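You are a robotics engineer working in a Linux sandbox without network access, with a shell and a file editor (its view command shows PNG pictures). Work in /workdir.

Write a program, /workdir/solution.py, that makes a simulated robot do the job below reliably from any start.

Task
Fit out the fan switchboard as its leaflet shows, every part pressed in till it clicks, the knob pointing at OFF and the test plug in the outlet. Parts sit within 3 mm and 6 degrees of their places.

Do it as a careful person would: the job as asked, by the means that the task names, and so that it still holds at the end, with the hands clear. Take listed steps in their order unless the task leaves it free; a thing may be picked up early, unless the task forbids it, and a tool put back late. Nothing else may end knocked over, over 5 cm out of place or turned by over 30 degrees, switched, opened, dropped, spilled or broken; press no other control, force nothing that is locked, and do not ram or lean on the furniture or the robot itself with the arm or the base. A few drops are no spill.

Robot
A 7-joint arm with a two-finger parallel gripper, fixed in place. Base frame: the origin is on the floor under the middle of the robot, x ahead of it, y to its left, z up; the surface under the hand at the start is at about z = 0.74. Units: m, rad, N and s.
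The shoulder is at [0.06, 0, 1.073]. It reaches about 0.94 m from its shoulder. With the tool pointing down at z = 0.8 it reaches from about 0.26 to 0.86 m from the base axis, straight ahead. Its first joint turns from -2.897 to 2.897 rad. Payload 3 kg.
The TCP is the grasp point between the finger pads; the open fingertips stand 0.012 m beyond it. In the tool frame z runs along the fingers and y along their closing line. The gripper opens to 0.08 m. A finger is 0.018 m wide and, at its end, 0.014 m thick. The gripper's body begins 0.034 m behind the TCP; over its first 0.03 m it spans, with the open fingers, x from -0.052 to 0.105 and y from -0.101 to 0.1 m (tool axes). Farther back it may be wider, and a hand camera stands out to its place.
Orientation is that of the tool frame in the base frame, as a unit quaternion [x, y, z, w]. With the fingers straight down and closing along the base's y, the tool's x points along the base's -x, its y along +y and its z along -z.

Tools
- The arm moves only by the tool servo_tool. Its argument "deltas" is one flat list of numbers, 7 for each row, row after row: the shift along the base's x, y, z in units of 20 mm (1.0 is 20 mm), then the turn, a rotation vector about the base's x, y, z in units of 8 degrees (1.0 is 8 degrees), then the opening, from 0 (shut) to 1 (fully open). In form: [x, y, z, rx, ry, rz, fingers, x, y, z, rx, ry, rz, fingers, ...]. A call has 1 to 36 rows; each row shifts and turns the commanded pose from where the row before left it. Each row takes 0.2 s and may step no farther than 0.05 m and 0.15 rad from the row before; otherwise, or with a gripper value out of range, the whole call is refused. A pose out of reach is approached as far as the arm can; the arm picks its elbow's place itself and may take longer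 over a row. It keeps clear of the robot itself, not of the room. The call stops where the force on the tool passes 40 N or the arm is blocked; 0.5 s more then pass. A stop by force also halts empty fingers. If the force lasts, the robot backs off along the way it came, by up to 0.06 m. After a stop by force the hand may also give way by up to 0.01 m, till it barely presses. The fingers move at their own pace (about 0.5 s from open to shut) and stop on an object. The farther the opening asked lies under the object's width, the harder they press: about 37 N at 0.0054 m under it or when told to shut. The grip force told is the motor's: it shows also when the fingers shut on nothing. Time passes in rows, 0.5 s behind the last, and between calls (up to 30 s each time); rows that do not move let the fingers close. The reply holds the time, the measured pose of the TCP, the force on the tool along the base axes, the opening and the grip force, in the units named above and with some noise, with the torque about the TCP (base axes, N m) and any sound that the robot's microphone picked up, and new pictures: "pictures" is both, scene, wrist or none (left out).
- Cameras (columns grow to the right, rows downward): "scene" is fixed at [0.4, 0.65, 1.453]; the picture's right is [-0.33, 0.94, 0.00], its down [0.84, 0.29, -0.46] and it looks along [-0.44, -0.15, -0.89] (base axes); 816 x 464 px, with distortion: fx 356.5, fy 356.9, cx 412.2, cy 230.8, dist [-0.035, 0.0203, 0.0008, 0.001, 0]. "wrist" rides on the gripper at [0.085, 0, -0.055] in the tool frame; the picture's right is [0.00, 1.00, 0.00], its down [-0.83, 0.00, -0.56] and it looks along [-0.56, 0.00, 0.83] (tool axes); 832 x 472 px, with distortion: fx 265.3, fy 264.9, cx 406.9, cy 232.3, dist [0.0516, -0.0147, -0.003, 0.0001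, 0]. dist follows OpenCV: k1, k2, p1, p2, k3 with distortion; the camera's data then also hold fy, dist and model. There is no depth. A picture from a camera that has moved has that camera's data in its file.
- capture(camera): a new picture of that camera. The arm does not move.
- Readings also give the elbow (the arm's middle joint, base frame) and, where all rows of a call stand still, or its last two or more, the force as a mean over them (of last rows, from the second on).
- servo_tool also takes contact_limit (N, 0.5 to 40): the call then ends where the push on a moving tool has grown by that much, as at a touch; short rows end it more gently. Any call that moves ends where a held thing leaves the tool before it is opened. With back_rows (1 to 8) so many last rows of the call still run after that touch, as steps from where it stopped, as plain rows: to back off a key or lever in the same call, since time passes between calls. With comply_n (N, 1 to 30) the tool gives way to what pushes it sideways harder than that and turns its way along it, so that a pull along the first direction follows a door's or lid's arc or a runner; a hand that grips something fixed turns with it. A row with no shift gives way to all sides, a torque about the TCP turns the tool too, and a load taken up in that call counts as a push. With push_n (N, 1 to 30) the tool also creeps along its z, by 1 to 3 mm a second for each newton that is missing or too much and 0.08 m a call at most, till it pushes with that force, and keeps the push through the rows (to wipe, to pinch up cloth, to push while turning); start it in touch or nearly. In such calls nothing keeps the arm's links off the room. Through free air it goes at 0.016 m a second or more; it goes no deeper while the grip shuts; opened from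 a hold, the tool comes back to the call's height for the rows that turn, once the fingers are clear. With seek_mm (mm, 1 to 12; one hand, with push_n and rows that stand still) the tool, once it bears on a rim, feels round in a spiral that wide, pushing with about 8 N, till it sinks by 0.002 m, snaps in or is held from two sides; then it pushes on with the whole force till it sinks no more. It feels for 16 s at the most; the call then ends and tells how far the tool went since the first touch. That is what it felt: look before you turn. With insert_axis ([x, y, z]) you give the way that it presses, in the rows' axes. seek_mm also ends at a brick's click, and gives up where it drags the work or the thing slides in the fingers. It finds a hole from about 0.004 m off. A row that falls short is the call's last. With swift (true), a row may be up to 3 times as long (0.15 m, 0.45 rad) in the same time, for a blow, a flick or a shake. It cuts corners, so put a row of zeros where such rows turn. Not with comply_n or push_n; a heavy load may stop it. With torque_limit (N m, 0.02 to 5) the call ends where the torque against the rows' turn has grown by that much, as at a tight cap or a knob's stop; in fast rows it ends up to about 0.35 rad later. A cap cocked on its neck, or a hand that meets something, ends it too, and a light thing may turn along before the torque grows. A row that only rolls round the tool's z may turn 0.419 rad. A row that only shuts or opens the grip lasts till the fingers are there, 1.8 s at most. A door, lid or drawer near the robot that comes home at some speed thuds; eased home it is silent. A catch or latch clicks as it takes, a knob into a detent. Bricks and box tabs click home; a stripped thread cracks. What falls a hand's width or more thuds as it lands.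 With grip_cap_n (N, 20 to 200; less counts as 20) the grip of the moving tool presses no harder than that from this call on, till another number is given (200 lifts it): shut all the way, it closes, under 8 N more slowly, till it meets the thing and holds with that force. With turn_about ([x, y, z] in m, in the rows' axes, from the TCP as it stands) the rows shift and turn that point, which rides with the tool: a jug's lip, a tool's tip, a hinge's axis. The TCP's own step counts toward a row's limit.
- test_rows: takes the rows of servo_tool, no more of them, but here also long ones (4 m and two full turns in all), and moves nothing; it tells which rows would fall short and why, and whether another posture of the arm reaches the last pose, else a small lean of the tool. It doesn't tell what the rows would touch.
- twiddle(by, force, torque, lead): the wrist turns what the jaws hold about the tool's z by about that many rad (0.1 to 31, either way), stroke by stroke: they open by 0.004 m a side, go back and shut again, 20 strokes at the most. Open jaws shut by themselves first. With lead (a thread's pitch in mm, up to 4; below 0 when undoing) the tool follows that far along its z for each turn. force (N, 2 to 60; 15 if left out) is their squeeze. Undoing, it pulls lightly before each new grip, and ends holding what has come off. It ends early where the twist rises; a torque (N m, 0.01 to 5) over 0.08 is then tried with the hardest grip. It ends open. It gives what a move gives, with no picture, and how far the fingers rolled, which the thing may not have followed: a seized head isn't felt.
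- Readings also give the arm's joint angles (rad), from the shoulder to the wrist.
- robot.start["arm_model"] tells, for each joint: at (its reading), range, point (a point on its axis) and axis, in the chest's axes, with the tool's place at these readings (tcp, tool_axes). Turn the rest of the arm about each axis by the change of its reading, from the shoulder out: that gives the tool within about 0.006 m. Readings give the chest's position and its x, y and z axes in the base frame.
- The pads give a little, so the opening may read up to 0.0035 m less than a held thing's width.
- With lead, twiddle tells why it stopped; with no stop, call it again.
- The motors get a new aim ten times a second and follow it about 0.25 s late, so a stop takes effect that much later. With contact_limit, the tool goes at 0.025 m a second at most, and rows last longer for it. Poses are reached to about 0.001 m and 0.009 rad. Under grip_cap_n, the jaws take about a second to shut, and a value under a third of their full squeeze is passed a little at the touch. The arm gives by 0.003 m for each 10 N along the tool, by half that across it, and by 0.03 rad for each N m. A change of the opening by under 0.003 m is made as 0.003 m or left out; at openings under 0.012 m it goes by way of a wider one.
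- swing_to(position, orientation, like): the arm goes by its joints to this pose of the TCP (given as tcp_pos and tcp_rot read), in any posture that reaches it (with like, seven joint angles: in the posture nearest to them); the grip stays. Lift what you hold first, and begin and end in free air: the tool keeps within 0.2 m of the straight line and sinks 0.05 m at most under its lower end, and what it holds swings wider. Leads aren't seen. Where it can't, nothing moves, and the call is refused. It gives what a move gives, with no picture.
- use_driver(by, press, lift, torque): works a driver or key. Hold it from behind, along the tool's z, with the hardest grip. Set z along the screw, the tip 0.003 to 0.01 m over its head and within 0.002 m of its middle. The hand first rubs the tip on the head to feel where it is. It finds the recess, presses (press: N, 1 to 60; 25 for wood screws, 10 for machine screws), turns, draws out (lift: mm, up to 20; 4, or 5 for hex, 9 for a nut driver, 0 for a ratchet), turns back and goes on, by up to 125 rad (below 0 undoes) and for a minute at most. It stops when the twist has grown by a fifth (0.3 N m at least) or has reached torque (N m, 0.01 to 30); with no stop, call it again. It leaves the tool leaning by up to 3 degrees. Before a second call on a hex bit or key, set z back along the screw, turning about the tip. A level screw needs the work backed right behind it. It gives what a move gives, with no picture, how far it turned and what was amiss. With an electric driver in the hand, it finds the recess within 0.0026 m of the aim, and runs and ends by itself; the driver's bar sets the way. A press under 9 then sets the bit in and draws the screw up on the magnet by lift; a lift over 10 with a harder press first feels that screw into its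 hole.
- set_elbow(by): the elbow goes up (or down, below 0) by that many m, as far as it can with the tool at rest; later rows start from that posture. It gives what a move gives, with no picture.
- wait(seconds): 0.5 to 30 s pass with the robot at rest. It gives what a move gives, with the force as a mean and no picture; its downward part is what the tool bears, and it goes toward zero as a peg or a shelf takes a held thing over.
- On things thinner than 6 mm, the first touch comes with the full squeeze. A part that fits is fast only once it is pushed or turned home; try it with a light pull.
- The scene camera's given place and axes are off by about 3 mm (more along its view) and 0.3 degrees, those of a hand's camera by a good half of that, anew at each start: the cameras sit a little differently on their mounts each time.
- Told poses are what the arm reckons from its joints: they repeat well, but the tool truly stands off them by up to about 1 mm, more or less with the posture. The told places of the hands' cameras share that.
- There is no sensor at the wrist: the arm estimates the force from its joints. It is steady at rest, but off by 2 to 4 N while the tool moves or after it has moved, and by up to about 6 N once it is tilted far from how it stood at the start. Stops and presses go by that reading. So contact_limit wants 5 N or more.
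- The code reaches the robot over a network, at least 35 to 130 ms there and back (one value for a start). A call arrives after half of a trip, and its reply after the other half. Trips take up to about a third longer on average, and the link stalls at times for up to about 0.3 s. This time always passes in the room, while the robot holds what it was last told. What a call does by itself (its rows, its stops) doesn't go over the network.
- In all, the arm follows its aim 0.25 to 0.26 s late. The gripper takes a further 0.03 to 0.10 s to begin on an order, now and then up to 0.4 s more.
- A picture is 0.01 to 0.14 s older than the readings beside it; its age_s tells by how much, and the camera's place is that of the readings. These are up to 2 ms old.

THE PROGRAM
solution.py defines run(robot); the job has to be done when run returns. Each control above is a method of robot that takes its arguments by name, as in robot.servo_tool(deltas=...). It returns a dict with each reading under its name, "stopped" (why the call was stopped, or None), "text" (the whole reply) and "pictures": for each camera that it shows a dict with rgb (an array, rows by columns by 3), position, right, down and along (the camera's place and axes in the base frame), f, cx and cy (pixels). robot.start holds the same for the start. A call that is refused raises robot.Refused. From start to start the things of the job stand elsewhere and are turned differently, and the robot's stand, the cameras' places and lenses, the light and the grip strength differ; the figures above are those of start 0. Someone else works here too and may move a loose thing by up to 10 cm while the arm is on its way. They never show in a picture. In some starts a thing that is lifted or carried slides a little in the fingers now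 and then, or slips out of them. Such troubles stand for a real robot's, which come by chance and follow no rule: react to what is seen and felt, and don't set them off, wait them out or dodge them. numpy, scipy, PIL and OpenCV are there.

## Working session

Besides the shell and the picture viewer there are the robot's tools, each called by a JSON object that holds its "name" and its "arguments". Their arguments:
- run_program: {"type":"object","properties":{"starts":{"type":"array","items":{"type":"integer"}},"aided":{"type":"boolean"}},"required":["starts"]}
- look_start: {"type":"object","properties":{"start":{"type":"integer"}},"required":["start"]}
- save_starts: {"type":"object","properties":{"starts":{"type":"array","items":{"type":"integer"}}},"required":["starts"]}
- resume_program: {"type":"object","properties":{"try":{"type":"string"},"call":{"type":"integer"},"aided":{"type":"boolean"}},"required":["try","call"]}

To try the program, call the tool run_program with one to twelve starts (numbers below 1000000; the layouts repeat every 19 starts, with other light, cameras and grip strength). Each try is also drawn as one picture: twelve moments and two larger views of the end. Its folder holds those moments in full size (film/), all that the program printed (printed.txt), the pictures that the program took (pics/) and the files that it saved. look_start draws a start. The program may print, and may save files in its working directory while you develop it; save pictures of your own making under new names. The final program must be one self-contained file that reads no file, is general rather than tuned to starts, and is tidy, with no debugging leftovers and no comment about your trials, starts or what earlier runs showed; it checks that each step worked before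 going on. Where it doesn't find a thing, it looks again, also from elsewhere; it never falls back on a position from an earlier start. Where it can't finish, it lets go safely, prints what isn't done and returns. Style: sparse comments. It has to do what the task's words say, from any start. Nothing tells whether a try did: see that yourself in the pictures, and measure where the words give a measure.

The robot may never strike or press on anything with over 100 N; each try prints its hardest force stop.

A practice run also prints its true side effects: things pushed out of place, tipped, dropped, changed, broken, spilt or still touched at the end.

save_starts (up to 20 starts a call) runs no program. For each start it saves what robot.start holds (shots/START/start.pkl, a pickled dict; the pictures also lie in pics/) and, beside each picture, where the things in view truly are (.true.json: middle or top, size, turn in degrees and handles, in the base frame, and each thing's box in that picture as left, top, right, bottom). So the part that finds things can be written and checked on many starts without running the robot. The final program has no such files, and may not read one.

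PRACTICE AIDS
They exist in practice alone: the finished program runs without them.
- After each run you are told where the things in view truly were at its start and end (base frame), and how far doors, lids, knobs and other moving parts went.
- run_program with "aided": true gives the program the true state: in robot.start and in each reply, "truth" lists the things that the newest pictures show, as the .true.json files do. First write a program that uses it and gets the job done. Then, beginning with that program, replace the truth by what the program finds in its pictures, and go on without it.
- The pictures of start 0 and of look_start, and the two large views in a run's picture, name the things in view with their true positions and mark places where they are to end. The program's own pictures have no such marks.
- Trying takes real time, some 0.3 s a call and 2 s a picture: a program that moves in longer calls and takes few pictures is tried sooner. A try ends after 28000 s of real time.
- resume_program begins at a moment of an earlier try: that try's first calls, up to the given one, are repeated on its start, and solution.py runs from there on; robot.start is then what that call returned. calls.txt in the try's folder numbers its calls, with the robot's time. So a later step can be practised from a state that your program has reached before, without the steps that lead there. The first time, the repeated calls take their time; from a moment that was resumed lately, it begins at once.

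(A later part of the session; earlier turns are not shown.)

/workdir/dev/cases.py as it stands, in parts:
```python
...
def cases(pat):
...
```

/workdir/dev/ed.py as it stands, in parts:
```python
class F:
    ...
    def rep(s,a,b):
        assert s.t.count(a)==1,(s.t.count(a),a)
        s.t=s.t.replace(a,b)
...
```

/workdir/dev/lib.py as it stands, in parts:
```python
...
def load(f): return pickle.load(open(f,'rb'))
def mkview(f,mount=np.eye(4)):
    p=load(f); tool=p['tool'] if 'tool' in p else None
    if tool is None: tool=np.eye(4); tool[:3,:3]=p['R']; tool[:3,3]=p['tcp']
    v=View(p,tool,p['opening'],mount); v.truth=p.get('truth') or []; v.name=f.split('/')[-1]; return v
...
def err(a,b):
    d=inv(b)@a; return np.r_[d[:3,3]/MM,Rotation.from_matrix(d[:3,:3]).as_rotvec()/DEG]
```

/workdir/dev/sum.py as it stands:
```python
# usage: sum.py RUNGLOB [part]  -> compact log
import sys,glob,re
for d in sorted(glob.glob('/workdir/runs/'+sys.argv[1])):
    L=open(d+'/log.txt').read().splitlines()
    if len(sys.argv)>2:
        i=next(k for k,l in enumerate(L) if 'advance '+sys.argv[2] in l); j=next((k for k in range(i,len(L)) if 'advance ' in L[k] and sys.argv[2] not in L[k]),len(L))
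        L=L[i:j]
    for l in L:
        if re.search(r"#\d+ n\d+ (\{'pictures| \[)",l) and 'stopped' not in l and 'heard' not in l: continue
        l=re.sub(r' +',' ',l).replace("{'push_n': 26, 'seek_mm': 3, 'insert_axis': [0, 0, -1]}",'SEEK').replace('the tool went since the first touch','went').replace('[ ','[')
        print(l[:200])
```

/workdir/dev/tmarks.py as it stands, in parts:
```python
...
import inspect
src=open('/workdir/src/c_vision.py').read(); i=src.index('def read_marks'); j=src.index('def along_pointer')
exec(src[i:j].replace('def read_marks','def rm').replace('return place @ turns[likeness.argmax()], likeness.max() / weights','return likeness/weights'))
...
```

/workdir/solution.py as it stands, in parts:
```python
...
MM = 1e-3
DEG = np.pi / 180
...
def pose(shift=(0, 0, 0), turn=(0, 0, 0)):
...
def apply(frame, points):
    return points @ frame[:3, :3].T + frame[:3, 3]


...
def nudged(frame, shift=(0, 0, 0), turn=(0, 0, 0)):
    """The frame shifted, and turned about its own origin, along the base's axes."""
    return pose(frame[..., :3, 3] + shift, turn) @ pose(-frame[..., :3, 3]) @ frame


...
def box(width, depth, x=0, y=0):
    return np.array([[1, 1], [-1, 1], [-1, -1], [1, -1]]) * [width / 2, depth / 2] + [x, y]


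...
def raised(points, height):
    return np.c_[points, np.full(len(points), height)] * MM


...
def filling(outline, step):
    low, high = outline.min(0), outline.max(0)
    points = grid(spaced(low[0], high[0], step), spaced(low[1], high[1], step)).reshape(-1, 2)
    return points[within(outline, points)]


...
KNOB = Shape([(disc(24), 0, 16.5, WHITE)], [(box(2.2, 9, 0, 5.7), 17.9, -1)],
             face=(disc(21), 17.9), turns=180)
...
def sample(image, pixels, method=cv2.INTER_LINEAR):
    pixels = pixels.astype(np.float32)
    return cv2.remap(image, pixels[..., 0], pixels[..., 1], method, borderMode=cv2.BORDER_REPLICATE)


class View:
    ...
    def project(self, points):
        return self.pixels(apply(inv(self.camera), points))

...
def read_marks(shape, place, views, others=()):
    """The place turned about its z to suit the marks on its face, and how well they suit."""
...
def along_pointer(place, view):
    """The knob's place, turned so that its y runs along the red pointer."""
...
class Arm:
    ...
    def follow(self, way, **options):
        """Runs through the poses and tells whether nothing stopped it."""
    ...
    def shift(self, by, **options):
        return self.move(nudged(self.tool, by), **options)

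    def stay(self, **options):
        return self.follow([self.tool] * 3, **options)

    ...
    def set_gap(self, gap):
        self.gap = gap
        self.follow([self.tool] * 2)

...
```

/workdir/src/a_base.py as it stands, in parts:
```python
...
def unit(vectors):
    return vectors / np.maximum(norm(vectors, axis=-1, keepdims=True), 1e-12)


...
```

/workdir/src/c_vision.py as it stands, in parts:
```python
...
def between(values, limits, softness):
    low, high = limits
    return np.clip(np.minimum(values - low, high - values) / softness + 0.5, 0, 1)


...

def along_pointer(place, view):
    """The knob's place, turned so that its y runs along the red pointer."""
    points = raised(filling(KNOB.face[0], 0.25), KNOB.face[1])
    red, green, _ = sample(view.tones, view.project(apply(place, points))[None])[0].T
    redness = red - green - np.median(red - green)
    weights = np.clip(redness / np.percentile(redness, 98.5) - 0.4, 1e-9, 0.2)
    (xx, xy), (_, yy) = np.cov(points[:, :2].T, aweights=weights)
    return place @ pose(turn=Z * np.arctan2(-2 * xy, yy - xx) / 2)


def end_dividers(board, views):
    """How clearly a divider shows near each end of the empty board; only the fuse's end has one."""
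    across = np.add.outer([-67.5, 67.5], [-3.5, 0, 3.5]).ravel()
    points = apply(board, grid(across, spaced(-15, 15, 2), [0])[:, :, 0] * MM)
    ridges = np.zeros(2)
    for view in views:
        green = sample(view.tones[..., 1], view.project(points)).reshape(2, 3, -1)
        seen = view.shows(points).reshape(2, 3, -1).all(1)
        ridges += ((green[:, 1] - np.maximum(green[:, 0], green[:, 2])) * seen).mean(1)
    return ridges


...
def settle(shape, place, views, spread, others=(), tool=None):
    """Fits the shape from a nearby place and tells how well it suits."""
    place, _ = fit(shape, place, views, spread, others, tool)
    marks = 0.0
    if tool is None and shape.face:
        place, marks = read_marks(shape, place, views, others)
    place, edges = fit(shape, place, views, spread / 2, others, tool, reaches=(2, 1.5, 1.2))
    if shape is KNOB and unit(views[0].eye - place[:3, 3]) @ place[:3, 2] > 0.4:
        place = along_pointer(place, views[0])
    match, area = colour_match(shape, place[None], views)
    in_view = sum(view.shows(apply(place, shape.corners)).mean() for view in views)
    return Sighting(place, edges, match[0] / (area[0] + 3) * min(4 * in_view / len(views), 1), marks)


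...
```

```bash
cd /workdir; python3 dev/sum.py 020_start18 knob | head -40; cat dev/show.py; cat dev/cases.py; cat dev/hooks.py
```

```text
 432.9 advance knob (call 214)
 432.9 take knob (call 214)
 432.9 plan knob grip [0. 0. -22. 0. 0. -50.] gap 37 rest None 0.1s
 437.9 view 56
 437.9 track [-114.8 93.2 -38.9 -0.1 -1.3 -137.8] moved [-0.1 0.3 1.3 2.6 -1. 0.4] e0.87 c0.67 m0.83
 440.8 #218 n4 {'contact_limit': 8} [-114.9 93.4 -16.8 124.9 128.9 -1.5] miss [-0.3 -0.1 -0. 0.2 0. 0.4] F [2.9, 0.6, 1.9] op 36.9 
 443.1 insert knob (call 220)
 450.0 line_up knob (call 221)
 451.0 view 57
 451.0 track [0.4 2.3 39.3 3.3 -2.1 -23.6] moved [2.3 2. -2.2 3.4 -2. -23.8] e0.69 c0.49 m0.00
 456.7 #224 n2 SEEK [-0.5 1.2 34.4 106.4 -142.1 2.9] miss [-2.2 0.3 14.7 0. -0.9 -0.2] F [1.4, 0.0, 1.6] op 22.9 ['went: [-0.0003, 0.0001, -0.00', 'heard: snap', 'stopped in row 2: it sank and bears a
 459.4 inspect knob (call 226)
 460.4 view 58
 460.4 track [-0.3 0.4 11.8 0.3 -0.2 22.7] moved [-0.3 0.4 0.8 0.3 -0.2 22.7] e0.70 c0.74 m0.80
 460.4 TROUBLE the knob has clicked but is not seen in its place
 460.4 free_hand (call 227)
 460.4 advance knob (call 227)
 460.4 survey (call 227)
 464.5 view 59
 469.1 view 60
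 472.9 view 61
 476.9 view 62
 481.5 view 63
 484.2 view 64
 484.2 no reach [-171. 89. 117.1 -176.8 -2.2 -32.3]
 488.1 view 65
 488.1 track [-0.2 -0.3 11. -0.3 0.4 24.3] moved [-0.2 -0.3 -0. -0.3 0.4 24.3] e0.72 c0.84 m0.75
 488.1 board [283.7 585.9 779.3] mount [-1.1 0.8 -1.3 -0.1 -0.3 0. ]
 488.1 knob [-0.2 -0.3 11. -0.3 0.4 24.3]
 488.1 test plug [180.7 -40. -40.5 0.1 -0.1 130.4]
 488.1 advance knob (call 249)
 488.1 take knob (call 249)
 488.1 plan knob grip [0. 0. -18. -0. -0. -150.] gap 37 rest None 0.1s
 500.1 view 66
 500.1 track [0.4 -0.2 11.4 -0.2 0.4 25.1] moved [0.5 -0.2 0.4 0.1 0. 0.7] e0.76 c0.83 m0.87
 502.9 #253 n4 {'contact_limit': 8} [1. -0.7 29.1 -179.6 7.9 0.7] miss [0.6 0.5 0.2 0.1 -0.2 0.1] F [0.5, -0.6, 2.2] op 37.2 
 505.3 #255 n4 [0.8 -0.8 73.6 -179.6 7.9 0.7] miss [-0.1 0.7 0.8 0. 0.1 -0. ] F [0.0, 0.4, -0.4] op 22.9 ['heard: pop']
 505.3 insert knob (call 255)
 507.1 line_up knob (call 256)
 508.1 view 67
# usage: show.py RUN  view:kind:x,y,z,rx,ry,rz ...   (board frame)
exec(open('/workdir/dev/lib.py').read())
R=glob.glob('/workdir/runs/'+sys.argv[1])[0]+'/'
ims=[]
for a in sys.argv[2:]:
    n,k,pl=a.split(':'); n=int(n); pl=np.array(eval(pl),float); K=KINDS[k]
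    p=load(R+f'v{n:03d}.pkl'); v=mkview(R+f'v{n:03d}.pkl',p['mount'])
    place=p['board']@pose(pl[:3]*MM,pl[3:]*DEG)
    z=2 if k=='frame' else 5
    ims.append(draw(K,place,v,z=z,pad=20))
tile(ims,min(3,len(ims)) if k!='frame' else 1,maxw=1400)
# collect tracked close views from logs: (run, view, part, stage, place(board), e, c, m)
import re,glob,pickle,numpy as np
def cases(pat):
    out=[]
    for d in sorted(glob.glob('/workdir/runs/'+pat)):
        part=stage=view=None
        for l in open(d+'/log.txt'):
            m=re.match(r'\s*[\d.]+ advance (.*) \(',l)
            if m: part=m.group(1).split()[-1]
            m=re.match(r'\s*[\d.]+ (take|line_up|set_down|inspect|survey) ',l)
            if m: stage=m.group(1)
            m=re.match(r'\s*[\d.]+\s+view (\d+)',l)
            if m: view=int(m.group(1)); first=True
            m=re.match(r'\s*[\d.]+\s+track \[(.*?)\] moved \[(.*?)\] e(\S+) c(\S+) m(\S+)',l)
            if m and first and stage!='survey':
                first=False
                out.append((d,view,part,stage,np.array(m.group(1).split(),float),np.array(m.group(2).split(),float),*map(float,m.groups()[2:])))
    return out
# ---- dev hooks
import pickle, time, traceback
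np.set_printoptions(precision=1, suppress=True, linewidth=200)
_LOG = open('log.txt', 'w')
_J = {}
def _t(): return _J['job'].arm.state.get('t', 0) if 'job' in _J else 0
def log(*a, show=False):
    s = f'{_t():6.1f} ' + ' '.join(str(x) for x in a)
    _LOG.write(s + '\n'); _LOG.flush()
    if show: print(s)
def _e(a, b):
    d = inv(b) @ a; return np.r_[d[:3, 3] / MM, Rotation.from_matrix(d[:3, :3]).as_rotvec() / DEG]
def _b(p):
    j = _J['job']
    return None if p is None else _e(p, j.bench.board) if j.bench else p[:3, 3]
_N = dict(calls=0, views=0)
_init = Job.__init__
def _i(self, robot):
    _init(self, robot); _J['job'] = self
    for p in self.parts[:OPT.get('SKIP', 0)]: p.home = True
Job.__init__ = _i
_follow = Arm.follow
def _f(self, way, **o):
    r = _follow(self, way, **o); _N['calls'] += -(-(len(way) - 1) // 36)
    extra = [l[:60] for l in self.state['text'].splitlines() if l.startswith(('heard', 'stopped', 'the tool went'))]
    log(f"   #{_N['calls']} n{len(way)-1}", o or '', _b(self.tool), 'miss', _e(self.tool, way[-1]), 'F', self.state['ft_force'], f'op {self.opening*1000:.1f}', extra or '')
    return r
Arm.follow = _f
_reach = Arm.reaches
def _r(self, *s):
    r = _reach(self, *s); _N['calls'] += 1
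    if not r: log('   no reach', _b(s[-1]))
    return r
Arm.reaches = _r
_look = Job.look
def _l(self):
    v = _look(self); _N['views'] += 1
    p = dict(self.arm.state['pictures']['wrist']); p['tool'] = v.tool; p['opening'] = self.arm.opening; p['truth'] = self.arm.state.get('truth'); p['mount'] = self.mount
    if self.bench: p['board'] = self.bench.board
    p['parts'] = [(q.name, q.place, q.home) for q in self.parts]; p['held'] = self.held and (self.held.name, self.hold)
    pickle.dump(p, open(f"v{_N['views']:03d}.pkl", 'wb')); log('  view', _N['views'])
    return v
Job.look = _l
_track = track
def track(shape, places, views, likely, possible, others=(), tool=None):
    s = _track(shape, places, views, likely, possible, others, tool); place = places[0]
    log('  track', _b(s.place), 'moved', _e(s.place, place), f'e{s.edges:.2f} c{s.colour:.2f} m{s.marks:.2f}')
    return s
_plan = plan_move
def plan_move(bench, arm, part):
    t0 = time.process_time(); r = _plan(bench, arm, part)
    log(' plan', part.name, 'grip', _e(r[1].tool, DOWN), f'gap {r[1].gap*1000:.0f}', 'rest', _b(r[2]), f'{time.process_time()-t0:.1f}s')
    return r
def _wrap(name, after=None):
    f = getattr(Job, name)
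    def g(self, *a, **k):
        log(name, *[x.name for x in a if isinstance(x, Part)], f"(call {_N['calls']})")
        try: r = f(self, *a, **k)
        except Trouble as t:
            if name == 'advance': log('TROUBLE', t, show=True)
            raise
        if after: after(self, *a)
        return r
    setattr(Job, name, g)
def _sv(self):
    log(' board', self.bench.board[:3, 3] * 1000, 'mount', _e(self.mount, np.eye(4)))
    for p in self.parts:
        if not p.home: log('  ', p.name, _b(p.place))
    h = np.maximum(self.bench.heights(self.bench.things()), self.bench.leaflets)
    im = np.dstack([self.bench.clutter * 5000, h * 3000, self.bench.mat * 60]).clip(0, 255).astype(np.uint8)
    cv2.imwrite(f'map{self.surveys}.png', np.rot90(im))
_wrap('survey', _sv)
for _n in ('advance', 'take', 'insert', 'set_down', 'press', 'free_hand', 'line_up', 'ease_frame_down'): _wrap(_n)
_wrap('inspect', lambda self, part: log(' home' if part.home else ' NOT HOME', part.name, 'click' if part.clicked else 'no click', _e(part.seen_from(self.bench.seat(part)), np.eye(4))))
_run = run
def run(robot):
    try: _run(robot)
    except Exception:
        log(traceback.format_exc(), show=True)
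    log('end', _N, show=True)
```

```bash
cd /workdir; export OMP_NUM_THREADS=1; cat dev/lib.py; python3 dev/show.py 020_start17 35:knob:-74.7,-133,-38.7,0.3,0.9,52.7 36:knob:-0.3,0.5,41.3,-1,-0.3,73 37:knob:-0.4,0,12.3,0.1,-0.5,-72.4; cp v/a.png v/a17.png; python3 dev/show.py 020_start18 56:knob:-114.8,93.2,-38.9,-0.1,-1.3,-137.8 57:knob:0.4,2.3,39.3,3.3,-2.1,-23.6 58:knob:-0.3,0.4,11.8,0.3,-0.2,22.7; cp v/a.png v/a18.png
```

```text
import glob,pickle,time,sys
for _f in sorted(glob.glob('/workdir/src/[a-z]_*.py')): exec(compile(open(_f).read(),_f,'exec'))
np.set_printoptions(precision=2,suppress=True,linewidth=170)
def load(f): return pickle.load(open(f,'rb'))
def mkview(f,mount=np.eye(4)):
    p=load(f); tool=p['tool'] if 'tool' in p else None
    if tool is None: tool=np.eye(4); tool[:3,:3]=p['R']; tool[:3,3]=p['tcp']
    v=View(p,tool,p['opening'],mount); v.truth=p.get('truth') or []; v.name=f.split('/')[-1]; return v
KINDS=dict(fuse=FUSE,lamp=LAMP,switch=SWITCH,regulator=REGULATOR,outlet=OUTLET,frame=FRAME,knob=KNOB,plug=PLUG)
def truths(views):
    out=[]
    for v in views:
        for t in v.truth:
            k=[k for k in KINDS if k in t['name'] and 'leaflet' not in t['name']]
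            if k and not any(o[0]==k[0] and norm(np.array(o[1]['centre'])-t['centre'])<.005 for o in out): out.append((k[0],t))
    return out
def draw(shape,place,view,z=4,pad=12,others=()):
    pts,_=visible_edges(shape,place,view,others)
    c=view.project(apply(place,shape.corners)); lo=np.clip(c.min(0).astype(int)-pad,0,view.size-9); hi=np.clip(c.max(0).astype(int)+pad,lo+8,view.size)
    im=cv2.resize(view.rgb[lo[1]:hi[1],lo[0]:hi[0],::-1].astype(np.uint8),None,fx=z,fy=z,interpolation=cv2.INTER_CUBIC)
    for u in (view.project(apply(place,pts))-lo+.5)*z-.5: cv2.circle(im,(int(u[0]*16),int(u[1]*16)),14,(255,0,255),-1,cv2.LINE_AA,4)
    return im[::-1,::-1]
def tile(ims,cols,f='/workdir/v/a.png',maxw=1700):
    h=max(i.shape[0] for i in ims); w=max(i.shape[1] for i in ims); rows=-(-len(ims)//cols)
    o=np.zeros((rows*h,cols*w,3),np.uint8)
    for k,i in enumerate(ims): o[k//cols*h:k//cols*h+i.shape[0],k%cols*w:k%cols*w+i.shape[1]]=i
    s=min(1,maxw/o.shape[1],1500/o.shape[0])
    cv2.imwrite(f,cv2.resize(o,None,fx=s,fy=s,interpolation=cv2.INTER_AREA))
def err(a,b):
    d=inv(b)@a; return np.r_[d[:3,3]/MM,Rotation.from_matrix(d[:3,:3]).as_rotvec()/DEG]
```

View /workdir/v/a17.png

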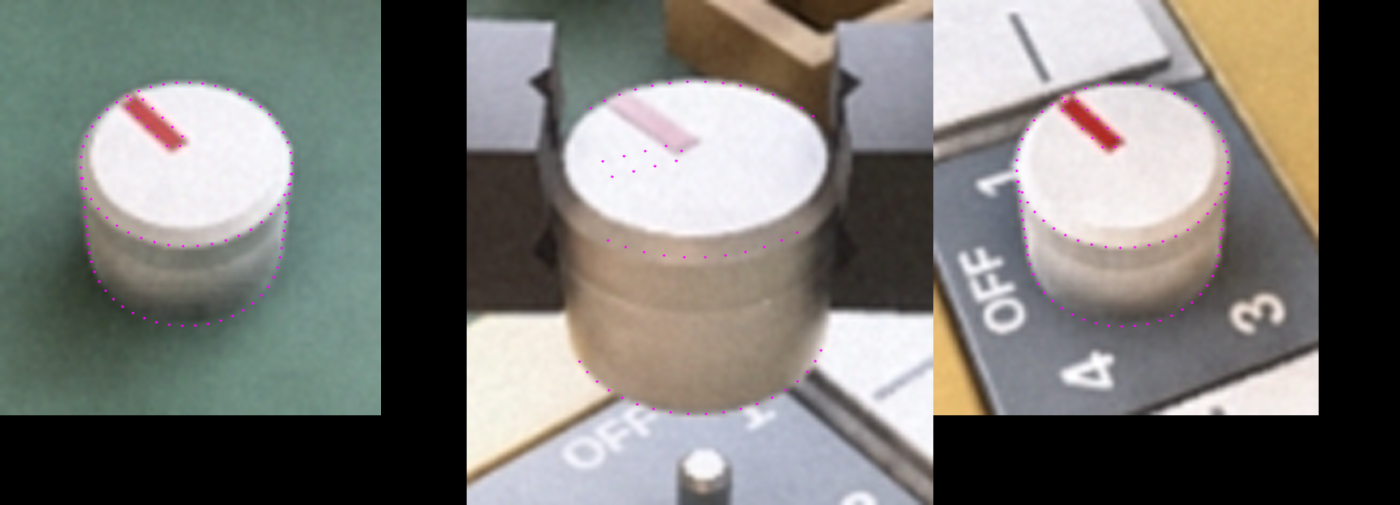

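View /workdir/v/a18.png

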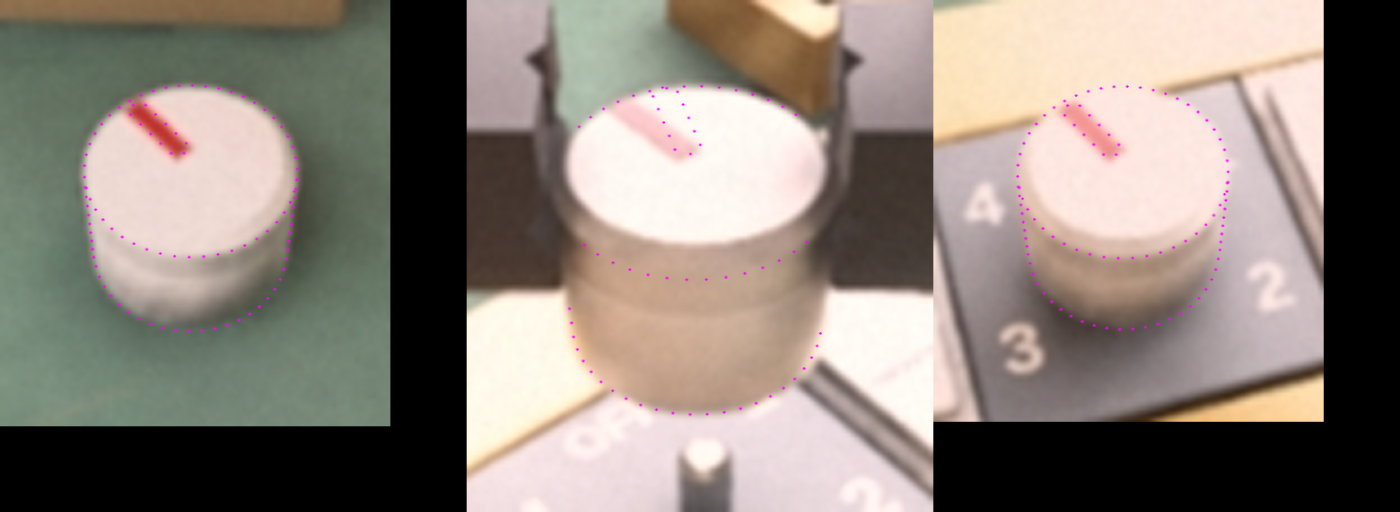

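```bash
cd /workdir; ls runs/020_start17 | grep -v '^v[0-9]' | head -30; sed -n 150,165p runs/020_start17/calls.txt | cut -c1-160; cat dev/build.py; cat dev/ins.py
```

```text
calls.txt
film
film.png
log.txt
map1.png
map10.png
map11.png
map12.png
map13.png
map14.png
map15.png
map16.png
map17.png
map18.png
map19.png
map2.png
map20.png
map21.png
map22.png
map3.png
map4.png
map5.png
map6.png
map7.png
map8.png
map9.png
pics
printed.txt
solution.py
150 298.5 s servo_tool
151 300.0 s servo_tool
152 302.4 s servo_tool
153 303.5 s servo_tool
154 307.0 s servo_tool
155 310.8 s servo_tool
156 311.9 s servo_tool
157 313.3 s servo_tool
158 314.4 s servo_tool
159 314.8 s test_rows
160 319.4 s servo_tool
161 320.5 s servo_tool
162 320.7 s test_rows
163 323.4 s servo_tool
164 324.4 s servo_tool
165 324.6 s test_rows
import glob,sys
s=''.join(open(f).read() for f in sorted(glob.glob('/workdir/src/[a-z]_*.py')))
mode=sys.argv[1] if len(sys.argv)>1 else 'hooks'
if mode!='final':
    s+='\n\nOPT=dict('+','.join(sys.argv[2:])+')\n'+open(f'/workdir/dev/{mode}.py').read()
open('/workdir/solution.py','w').write(s)
# usage: ins.py RUNGLOB -> one line per part: what it took
import sys,glob,re
for d in sorted(glob.glob('/workdir/runs/'+sys.argv[1])):
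    cur=None; out={}
    for l in open(d+'/log.txt'):
        m=re.match(r'\s*[\d.]+ advance (.*) \(',l)
        if m: cur=m.group(1); out.setdefault(cur,'')
        if cur is None: continue
        for k,c in ((' survey (','S'),(' take ','t'),(' plan ','.'),(' set_down','R'),(' line_up','L'),(' press ','P'),(' ease_frame','E'),('TROUBLE','!'),('force on the tool passed','F'),('heard: snap','*'),('heard: thud','~'),('left the tool','v')):
            if k in l: out[cur]+=c
        if 'push_n' in l and 'snap' not in l: out[cur]+='?'
    print(d.split('/')[-1],' '.join(f"{k.split()[-1][:4]}:{v}" for k,v in out.items()))
```

```bash
cd /workdir; cp solution.py /tmp/sol_keep.py; cat > dev/exp_turn.py <<'EOF'
import pickle
def run(robot):
    arm = Arm(robot)
    np.set_printoptions(precision=3, suppress=True)
    def show(tag): print(tag, arm.state['text'][:700].replace('\n', ' | '))
    arm.gap = 0.036
    arm.shift(-Z * 0.045, contact_limit=8); show('down')
    arm.set_gap(0); show('shut')
    for k in range(4):
        ok = arm.follow(np.array([nudged(arm.tool, turn=Z * a * DEG) for a in np.linspace(0, 18, 7)]), torque_limit=0.6); show(f'turn{k}')
        if not ok: break
    arm.set_gap(0.036); show('open')
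    arm.shift(Z * 0.045); arm.stay(pictures='wrist')
EOF
python3 dev/build.py exp_turn
```

```text
(no output)
```

{"name": "resume_program", "arguments": {"try": "020_start17", "call": 158}}

```text
start 17: the program ran to its end; ended at 329 s after 9 calls; force stops 0; side effects: none; picture: runs/021_start17/film.png
truly, at the start (base frame, m): black fuse module middle [0.144, 0.458, 0.758], turned -50.0 degrees; red lamp module middle [0.5, 0.497, 0.755], turned -99.0 degrees; white switch module middle [0.187, 0.337, 0.756], turned -73.0 degrees; grey regulator module middle [0.426, 0.462, 0.759], turned -148.0 degrees; white switch module middle [0.036, 0.617, 0.756], turned -141.0 degrees; white outlet module middle [0.074, 0.669, 0.754], turned -132.0 degrees; cover frame middle [0.276, 0.65, 0.745], turned -40.0 degrees; speed knob middle [0.065, 0.476, 0.749], turned 8.0 degrees; orange test plug middle [0.441, 0.571, 0.761], turned 141.0 degrees; yellow scrap tray middle [-0.064, 0.693, 0.752], turned -45.0 degrees
truly, at the end (base frame, m): black fuse module middle [0.156, 0.572, 0.78], turned -45.0 degrees; red lamp module middle [0.172, 0.556, 0.778], turned -45.0 degrees; white switch module middle [0.188, 0.54, 0.778], turned -45.0 degrees; grey regulator module middle [0.212, 0.516, 0.782], turned -45.0 degrees; white switch module middle [0.236, 0.492, 0.778], turned -45.0 degrees; white outlet module middle [0.26, 0.468, 0.777], turned -45.0 degrees; cover frame middle [0.212, 0.516, 0.785], turned -45.0 degrees; speed knob middle [0.212, 0.516, 0.8], turned -46.0 degrees; orange test plug middle [0.441, 0.571, 0.761], turned 141.0 degrees; switchboard leaflet middle [0.42, 0.789, 0.873], turned -46.0 degrees; yellow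 scrap tray middle [-0.064, 0.693, 0.752], turned -45.0 degrees; cracked impeller middle [0.055, 0.822, 0.756], turned -45.0 degrees; red t-shirt middle [0.474, 0.25, 0.757], its own corners (two of the hem, then the upper outer ends) [[0.583, 0.277, 0.757], [0.439, 0.338, 0.753], [0.312, 0.164, 0.761], [0.408, 0.13, 0.784]], the middle of its top edge [0.469, 0.189, 0.741], 36% lying open
.009, 0.229, 1.2961] | joints allow a turn about the tool's z of: [0.349, -6.283] | chest position: [0.0001, 0.0, 1.073] | chest axes: [[1.0, 0.0, 0.0], [0.0, 1.0, 0.0], [0.0, 0.0, 1.0]]
turn0 t: 319.7 | tcp_pos: [0.2133, 0.515, 0.8085] | tcp_rot: [0.424, 0.906, 0.005, -0.001] | ft_force: [0.0, -2.3, 1.8] | torque: [0.35, -0.04, -0.19] | opening: 0.023 | finger_force: 39.0 | joint angles: [2.049, 0.586, -0.716, 2.218, 0.733, 0.572, 1.655] | elbow: [0.0041, 0.2261, 1.302] | joints allow a turn about the tool's z of: [0.698, -6.283] | chest position: [0.0001, 0.0, 1.073] | chest axes: [[1.0, 0.0, 0.0], [0.0, 1.0, 0.0], [0.0, 0.0, 1.0]]
turn1 t: 321.6 | tcp_pos: [0.2136, 0.5152, 0.8085] | tcp_rot: [0.275, 0.961, 0.006, -0.003] | ft_force: [0.0, -0.9, 1.4] | torque: [0.28, -0.11, -0.05] | opening: 0.023 | finger_force: 38.7 | joint angles: [2.0, 0.565, -0.67, 2.222, 0.693, 0.557, 1.36] | elbow: [0.0131, 0.2249, 1.305] | joints allow a turn about the tool's z of: [0.873, -6.109] | chest position: [0.0001, 0.0, 1.073] | chest axes: [[1.0, 0.0, 0.0], [0.0, 1.0, 0.0], [0.0, 0.0, 1.0]]
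turn2 t: 323.8 | tcp_pos: [0.2137, 0.5154, 0.8085] | tcp_rot: [0.121, 0.993, 0.007, -0.002] | ft_force: [3.1, -0.2, -1.4] | torque: [0.51, -0.1, 0.01] | opening: 0.023 | finger_force: 38.9 | joint angles: [1.936, 0.538, -0.607, 2.229, 0.627, 0.531, 1.087] | elbow: [0.0249, 0.222, 1.3098] | joints allow a turn about the tool's z of: [1.222, -5.934] | chest position: [0.0001, 0.0, 1.073] | chest axes: [[1.0, 0.0, 0.0], [0.0, 1.0, 0.0], [0.0, 0.0, 1.0]]
turn3 t: 325.7 | tcp_pos: [0.2137, 0.5157, 0.8083] | tcp_rot: [-0.036, 0.999, 0.005, -0.005] | ft_force: [4.2, 0.5, 0.6] | torque: [0.45, -0.04, -0.15] | opening: 0.023 | finger_force: 38.8 | joint angles: [1.888, 0.524, -0.564, 2.229, 0.583, 0.527, 0.799] | elbow: [0.034, 0.2209, 1.3121] | joints allow a turn about the tool's z of: [1.571, -5.585] | chest position: [0.0003, 0.0, 1.073] | chest axes: [[1.0, 0.0, -0.0002], [0.0, 1.0, 0.0], [0.0002, 0.0, 1.0]]
open t: 326.7 | tcp_pos: [0.213, 0.5149, 0.8084] | tcp_rot: [-0.037, 0.999, 0.002, -0.001] | ft_force: [1.7, -1.7, -1.1] | mean force: [2.4, -1.07, -0.57] | torque: [0.41, 0.18, -0.1] | opening: 0.0359 | finger_force: 0.0 | joint angles: [1.899, 0.525, -0.571, 2.229, 0.572, 0.529, 0.812] | elbow: [0.032, 0.2209, 1.3119] | joints allow a turn about the tool's z of: [1.571, -5.585] | chest position: [0.0001, 0.0, 1.073] | chest axes: [[1.0, 0.0, 0.0], [0.0, 1.0, 0.0], [0.0, 0.0, 1.0]]
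```

```bash
cd /workdir; cp /tmp/sol_keep.py solution.py; export OMP_NUM_THREADS=1; cat > dev/tknob.py <<'EOF'
exec(open('/workdir/dev/lib.py').read()); exec(open('/workdir/dev/cases.py').read())
def pointer2(place, view):
    for _ in range(3):
        points = raised(filling(box(7, 12, 0, 4.5), 0.25), KNOB.face[1])
        points = points[norm(points[:,:2],axis=1) < 10*MM]
        green = sample(view.tones[..., 1], view.project(apply(place, points))[None])[0]
        depth = np.percentile(green, 70) - green
        weights = np.clip(depth / np.percentile(depth, 92) - 0.4, 1e-9, 0.2)
        (xx, xy), (_, yy) = np.cov(points[:, :2].T, aweights=weights)
        place = place @ pose(turn=Z * np.arctan2(-2 * xy, yy - xx) / 2)
    return place
def pointer3(place, view):
    for _ in range(2):
        points = raised(filling(box(8, 13, 0, 5), 0.25), KNOB.face[1])
        red, green, blue = sample(view.tones, view.project(apply(place, points))[None])[0].T
        depth = red + blue*.5 - 1.5*green; depth -= np.median(depth)
        weights = np.clip(depth / np.percentile(depth, 93) - 0.4, 1e-9, 0.2)
        (xx, xy), (_, yy) = np.cov(points[:, :2].T, aweights=weights)
        place = place @ pose(turn=Z * np.arctan2(-2 * xy, yy - xx) / 2)
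    return place
last=None
for d,n,part,stage,pl,mv,e,c,m in cases('0[12]*') if 0 else cases('01[789]*')+cases('020*'):
    if part!='knob': continue
    p=load(d+f'/v{n:03d}.pkl'); v=mkview(d+f'/v{n:03d}.pkl',p['mount'])
    place=p['board']@pose(pl[:3]*MM,pl[3:]*DEG)
    if place[2,2]<.8: continue
    r,mk=read_marks(KNOB,place,[v])
    f=lambda q: err(q,place)[5]
    if d!=last: print(d[-11:]); last=d
    print(f'   {n:3d} {stage:8s} yaw {pl[5]:7.1f} moved {mv[5]:6.1f} | marks {f(r):6.1f} ({mk:.2f}) old {f(along_pointer(r,v)):6.1f} p2 {f(pointer2(r,v)):6.1f} p3 {f(pointer3(r,v)):6.1f}')
EOF
python3 dev/tknob.py
```

```text
/017_start0
    35 take     yaw   137.9 moved   -0.1 | marks    4.0 (0.76) old    0.1 p2    0.1 p3    0.0
    36 line_up  yaw     0.1 moved   -0.1 | marks   -4.0 (0.60) old   -0.5 p2   -0.4 p3   -0.4
    37 inspect  yaw    -0.2 moved   -0.2 | marks   -4.0 (0.81) old   -0.2 p2   -0.1 p3   -0.0
/017_start3
    40 take     yaw    86.0 moved    0.2 | marks    2.0 (0.78) old    1.8 p2    1.6 p3    1.7
    41 line_up  yaw     6.2 moved    6.0 | marks   -4.0 (0.67) old   -5.1 p2   -2.0 p3   -4.5
    42 inspect  yaw    -4.1 moved   -4.1 | marks   -4.0 (0.77) old   -0.2 p2    0.1 p3   -0.2
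/018_start1
    33 take     yaw   -67.2 moved   -0.8 | marks    4.0 (0.69) old   -0.0 p2   -0.1 p3   -0.0
    34 line_up  yaw    -1.7 moved   -1.3 | marks    4.0 (0.65) old    0.0 p2   -0.5 p3   -0.0
    35 inspect  yaw     1.2 moved    1.2 | marks    4.0 (0.78) old   -0.0 p2   -0.4 p3   -0.2
/018_start2
    43 take     yaw     1.0 moved   -1.2 | marks    4.0 (0.85) old   -0.1 p2   -0.2 p3   -0.1
    44 line_up  yaw     1.2 moved    1.5 | marks   -4.0 (0.74) old    0.1 p2    0.5 p3    0.2
    45 inspect  yaw    -0.8 moved   -0.8 | marks    4.0 (0.83) old   -0.0 p2    0.2 p3    0.0
/018_start4
    41 take     yaw    -0.5 moved   -0.4 | marks    4.0 (0.75) old   -0.0 p2   -0.0 p3    0.1
    42 line_up  yaw     0.1 moved   -0.1 | marks    4.0 (0.65) old    0.0 p2    1.0 p3    0.1
    43 inspect  yaw     0.2 moved    0.2 | marks    4.0 (0.74) old    0.1 p2    0.2 p3    0.0
019_start10
    31 take     yaw  -148.0 moved    1.0 | marks    4.0 (0.84) old    0.0 p2    0.1 p3    0.0
    32 line_up  yaw     0.3 moved    0.5 | marks   -4.0 (0.71) old    0.0 p2    1.9 p3   -0.1
    33 inspect  yaw    -1.1 moved   -1.1 | marks    4.0 (0.84) old   -0.1 p2    0.3 p3   -0.0
019_start11
    31 take     yaw   161.2 moved   -0.5 | marks   -4.0 (0.82) old   -0.0 p2    0.1 p3   -0.0
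    32 line_up  yaw     0.6 moved    0.4 | marks    4.0 (0.61) old   -0.0 p2   -0.9 p3    0.0
    33 inspect  yaw    -1.1 moved   -1.1 | marks   -4.0 (0.80) old   -0.1 p2    0.4 p3    0.0
/019_start5
    34 take     yaw   158.1 moved    0.6 | marks    4.0 (0.77) old    0.1 p2    0.1 p3    0.1
    35 line_up  yaw     0.3 moved    0.2 | marks   -4.0 (0.70) old    0.0 p2    0.0 p3   -0.0
    36 inspect  yaw     0.6 moved    0.6 | marks    4.0 (0.90) old   -0.2 p2   -0.1 p3   -0.1
    37 inspect  yaw     0.1 moved   -0.4 | marks    4.0 (0.86) old   -0.0 p2   -0.1 p3    0.0
    38 inspect  yaw    -0.8 moved   -0.9 | marks    4.0 (0.90) old    0.0 p2   -0.3 p3    0.1
    39 inspect  yaw    -1.4 moved   -0.6 | marks    4.0 (0.92) old   -0.0 p2    0.2 p3   -0.0
    40 inspect  yaw    -0.2 moved    1.2 | marks    4.0 (0.85) old   -0.0 p2   -0.1 p3    0.0
    41 inspect  yaw    -1.5 moved   -1.3 | marks    4.0 (0.90) old   -0.1 p2   -0.2 p3    0.0
    42 inspect  yaw    -0.9 moved    0.6 | marks    4.0 (0.82) old   -0.1 p2   -0.2 p3   -0.1
    43 inspect  yaw    -1.0 moved   -0.1 | marks    4.0 (0.92) old    0.1 p2   -0.3 p3    0.1
    44 inspect  yaw    -1.9 moved   -0.9 | marks    4.0 (0.84) old    0.0 p2   -0.1 p3   -0.1
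    45 inspect  yaw    -3.1 moved   -1.2 | marks    4.0 (0.91) old   -0.0 p2    0.3 p3   -0.1
    46 inspect  yaw    -3.2 moved   -0.1 | marks    4.0 (0.87) old   -0.0 p2    0.2 p3   -0.0
    47 inspect  yaw    -1.8 moved    1.4 | marks    4.0 (0.87) old   -0.2 p2    0.1 p3   -0.2
    48 inspect  yaw    -2.5 moved   -0.6 | marks    4.0 (0.89) old    0.0 p2    0.0 p3    0.1
    49 inspect  yaw    -1.8 moved    0.6 | marks    4.0 (0.81) old    0.0 p2   -0.3 p3    0.0
/019_start7
    41 take     yaw   -91.9 moved   -1.8 | marks    4.0 (0.80) old   -0.1 p2   -0.0 p3   -0.2
    42 line_up  yaw     1.9 moved    2.1 | marks    2.0 (0.54) old    0.1 p2   -0.8 p3   -0.3
    43 inspect  yaw    -1.4 moved   -1.4 | marks    4.0 (0.85) old   -0.1 p2    0.0 p3   -0.1
/019_start8
    46 take     yaw   173.5 moved   -1.0 | marks    4.0 (0.86) old    0.1 p2    0.2 p3   -0.2
    47 line_up  yaw     1.2 moved    0.9 | marks   -4.0 (0.69) old   -0.1 p2    1.2 p3   -0.2
    48 inspect  yaw    -1.0 moved   -1.0 | marks    4.0 (0.83) old    0.1 p2    0.3 p3    0.1
020_start12
    41 take     yaw   -95.9 moved   -0.3 | marks   -4.0 (0.74) old    0.1 p2    0.2 p3    0.0
    42 line_up  yaw    -0.1 moved   -0.1 | marks    4.0 (0.71) old   -0.1 p2   -0.0 p3    0.1
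    43 inspect  yaw    -0.7 moved   -0.7 | marks    4.0 (0.85) old   -0.1 p2    0.0 p3    0.0
020_start13
    31 take     yaw   -73.5 moved   -0.7 | marks    4.0 (0.89) old    0.0 p2   -0.2 p3   -0.0
    32 line_up  yaw    -0.8 moved   -0.8 | marks    4.0 (0.82) old    0.2 p2    0.3 p3    0.3
    33 inspect  yaw     0.4 moved    0.4 | marks    4.0 (0.84) old    0.0 p2   -0.0 p3    0.0
020_start14
    31 take     yaw    39.8 moved    0.7 | marks    4.0 (0.84) old    0.1 p2    0.1 p3   -0.0
    32 line_up  yaw     0.4 moved    0.5 | marks    6.0 (0.18) old   -0.6 p2    1.5 p3    1.0
    33 inspect  yaw    -0.9 moved   -0.9 | marks    4.0 (0.74) old    0.1 p2   -0.6 p3   -0.1
020_start15
    31 take     yaw   -83.9 moved    1.3 | marks    4.0 (0.75) old   -0.0 p2   -0.3 p3   -0.0
    32 line_up  yaw     0.3 moved   -0.0 | marks    4.0 (0.60) old    0.1 p2   32.3 p3   -0.2
    33 inspect  yaw    -1.5 moved   -1.5 | marks    4.0 (0.86) old   -0.0 p2    0.3 p3   -0.0
020_start16
    45 take     yaw   -56.2 moved    0.1 | marks   -4.0 (0.70) old   -0.2 p2   -0.1 p3   -0.3
    46 line_up  yaw    -2.0 moved   -1.5 | marks    4.0 (0.65) old    0.0 p2   -0.9 p3    0.1
    47 inspect  yaw     2.2 moved    2.2 | marks    4.0 (0.78) old    0.0 p2   -0.6 p3   -0.2
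020_start17
    35 take     yaw    52.7 moved    0.1 | marks    4.0 (0.86) old    0.0 p2    0.6 p3    0.0
    36 line_up  yaw    73.0 moved   72.5 | marks  -64.0 (0.34) old   -0.2 p2  -79.5 p3  -72.6
    37 inspect  yaw   -72.4 moved  -72.4 | marks   -4.0 (0.81) old   -0.0 p2    0.3 p3   -0.0
    45 take     yaw   -72.5 moved   -0.7 | marks    4.0 (0.86) old    0.1 p2   -0.1 p3    0.2
    46 line_up  yaw     0.1 moved    0.1 | marks   -4.0 (0.77) old   -0.1 p2    0.4 p3    0.0
    47 line_up  yaw     4.3 moved    4.3 | marks    4.0 (0.85) old   -0.0 p2    0.1 p3   -0.1
    48 line_up  yaw     0.1 moved    4.5 | marks   -4.0 (0.70) old    0.1 p2    0.4 p3   -0.1
   140 take     yaw   102.1 moved  171.3 | marks  -88.0 (0.05) old   -0.1 p2 -168.2 p3  -31.3
   141 take     yaw   155.4 moved   54.9 | marks    2.0 (0.19) old    0.4 p2  -90.7 p3  -17.9
   142 take     yaw   143.0 moved  -12.8 | marks   18.0 (0.27) old   -0.2 p2  -85.6 p3  -30.9
   143 take     yaw  -151.1 moved   60.2 | marks  -46.0 (0.27) old    0.1 p2 -151.0 p3  -61.2
020_start18
    56 take     yaw  -137.8 moved    0.4 | marks    4.0 (0.75) old    0.0 p2    0.1 p3    0.0
    57 line_up  yaw   -23.6 moved  -23.8 | marks   26.0 (0.35) old   -1.3 p2   24.7 p3   26.3
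    58 inspect  yaw    22.7 moved   22.7 | marks    4.0 (0.79) old    0.2 p2    0.2 p3   -0.0
    66 take     yaw    25.1 moved    0.7 | marks    4.0 (0.86) old   -0.2 p2   -0.3 p3   -0.0
    67 line_up  yaw    -1.4 moved   -1.6 | marks    4.0 (0.73) old    0.1 p2   -8.3 p3    0.2
    68 line_up  yaw     9.5 moved    7.5 | marks   -4.0 (0.72) old    0.1 p2   -0.5 p3   -0.0
```

```bash
cd /workdir; cat dev/ed.py; cat > /tmp/e.py <<'EOF'
exec(open('/workdir/dev/ed.py').read())
with F('c_vision.py') as f:
    f.between('def along_pointer', 'def end_dividers', '''def along_pointer(place, view):
    """The knob's place, turned a little so that its y runs along the red pointer."""
    points = raised(filling(box(8, 13, 0, 5), 0.25), KNOB.face[1])
    redness = sample(view.tones, view.project(apply(place, points))[None])[0] @ [1, -1.5, 0.5]
    redness -= np.median(redness)
    weights = np.clip(redness / (np.percentile(redness, 93) + 1e-6) - 0.4, 1e-9, 0.2)
    (xx, xy), (_, yy) = np.cov(points[:, :2].T, aweights=weights)
    return place @ pose(turn=Z * np.arctan2(-2 * xy, yy - xx) / 2)


''')
    f.rep("    if shape is KNOB and unit(views[0].eye - place[:3, 3]) @ place[:3, 2] > 0.4:\n",
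          "    if shape is KNOB and marks > 0.4:\n")
EOF
python3 /tmp/e.py; grep -n "along_pointer" -B3 -A3 src/c_vision.py | tail -20
```

```text
class F:
    def __init__(s,n): s.n='/workdir/src/'+n; s.t=open(s.n).read()
    def __enter__(s): return s
    def __exit__(s,e,*a):
        if e is None: open(s.n,'w').write(s.t)
    def rep(s,a,b):
        assert s.t.count(a)==1,(s.t.count(a),a)
        s.t=s.t.replace(a,b)
    def between(s,a,b,new):
        i=s.t.index(a); j=s.t.index(b,i); s.t=s.t[:i]+new+s.t[j:]
240-    return place @ turns[likeness.argmax()], likeness.max() / weights
241-
242-
243:def along_pointer(place, view):
244-    """The knob's place, turned a little so that its y runs along the red pointer."""
245-    points = raised(filling(box(8, 13, 0, 5), 0.25), KNOB.face[1])
246-    redness = sample(view.tones, view.project(apply(place, points))[None])[0] @ [1, -1.5, 0.5]
--
282-        place, marks = read_marks(shape, place, views, others)
283-    place, edges = fit(shape, place, views, spread / 2, others, tool, reaches=(2, 1.5, 1.2))
284-    if shape is KNOB and marks > 0.4:
285:        place = along_pointer(place, views[0])
286-    match, area = colour_match(shape, place[None], views)
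287-    in_view = sum(view.shows(apply(place, shape.corners)).mean() for view in views)
288-    return Sighting(place, edges, match[0] / (area[0] + 3) * min(4 * in_view / len(views), 1), marks)
```

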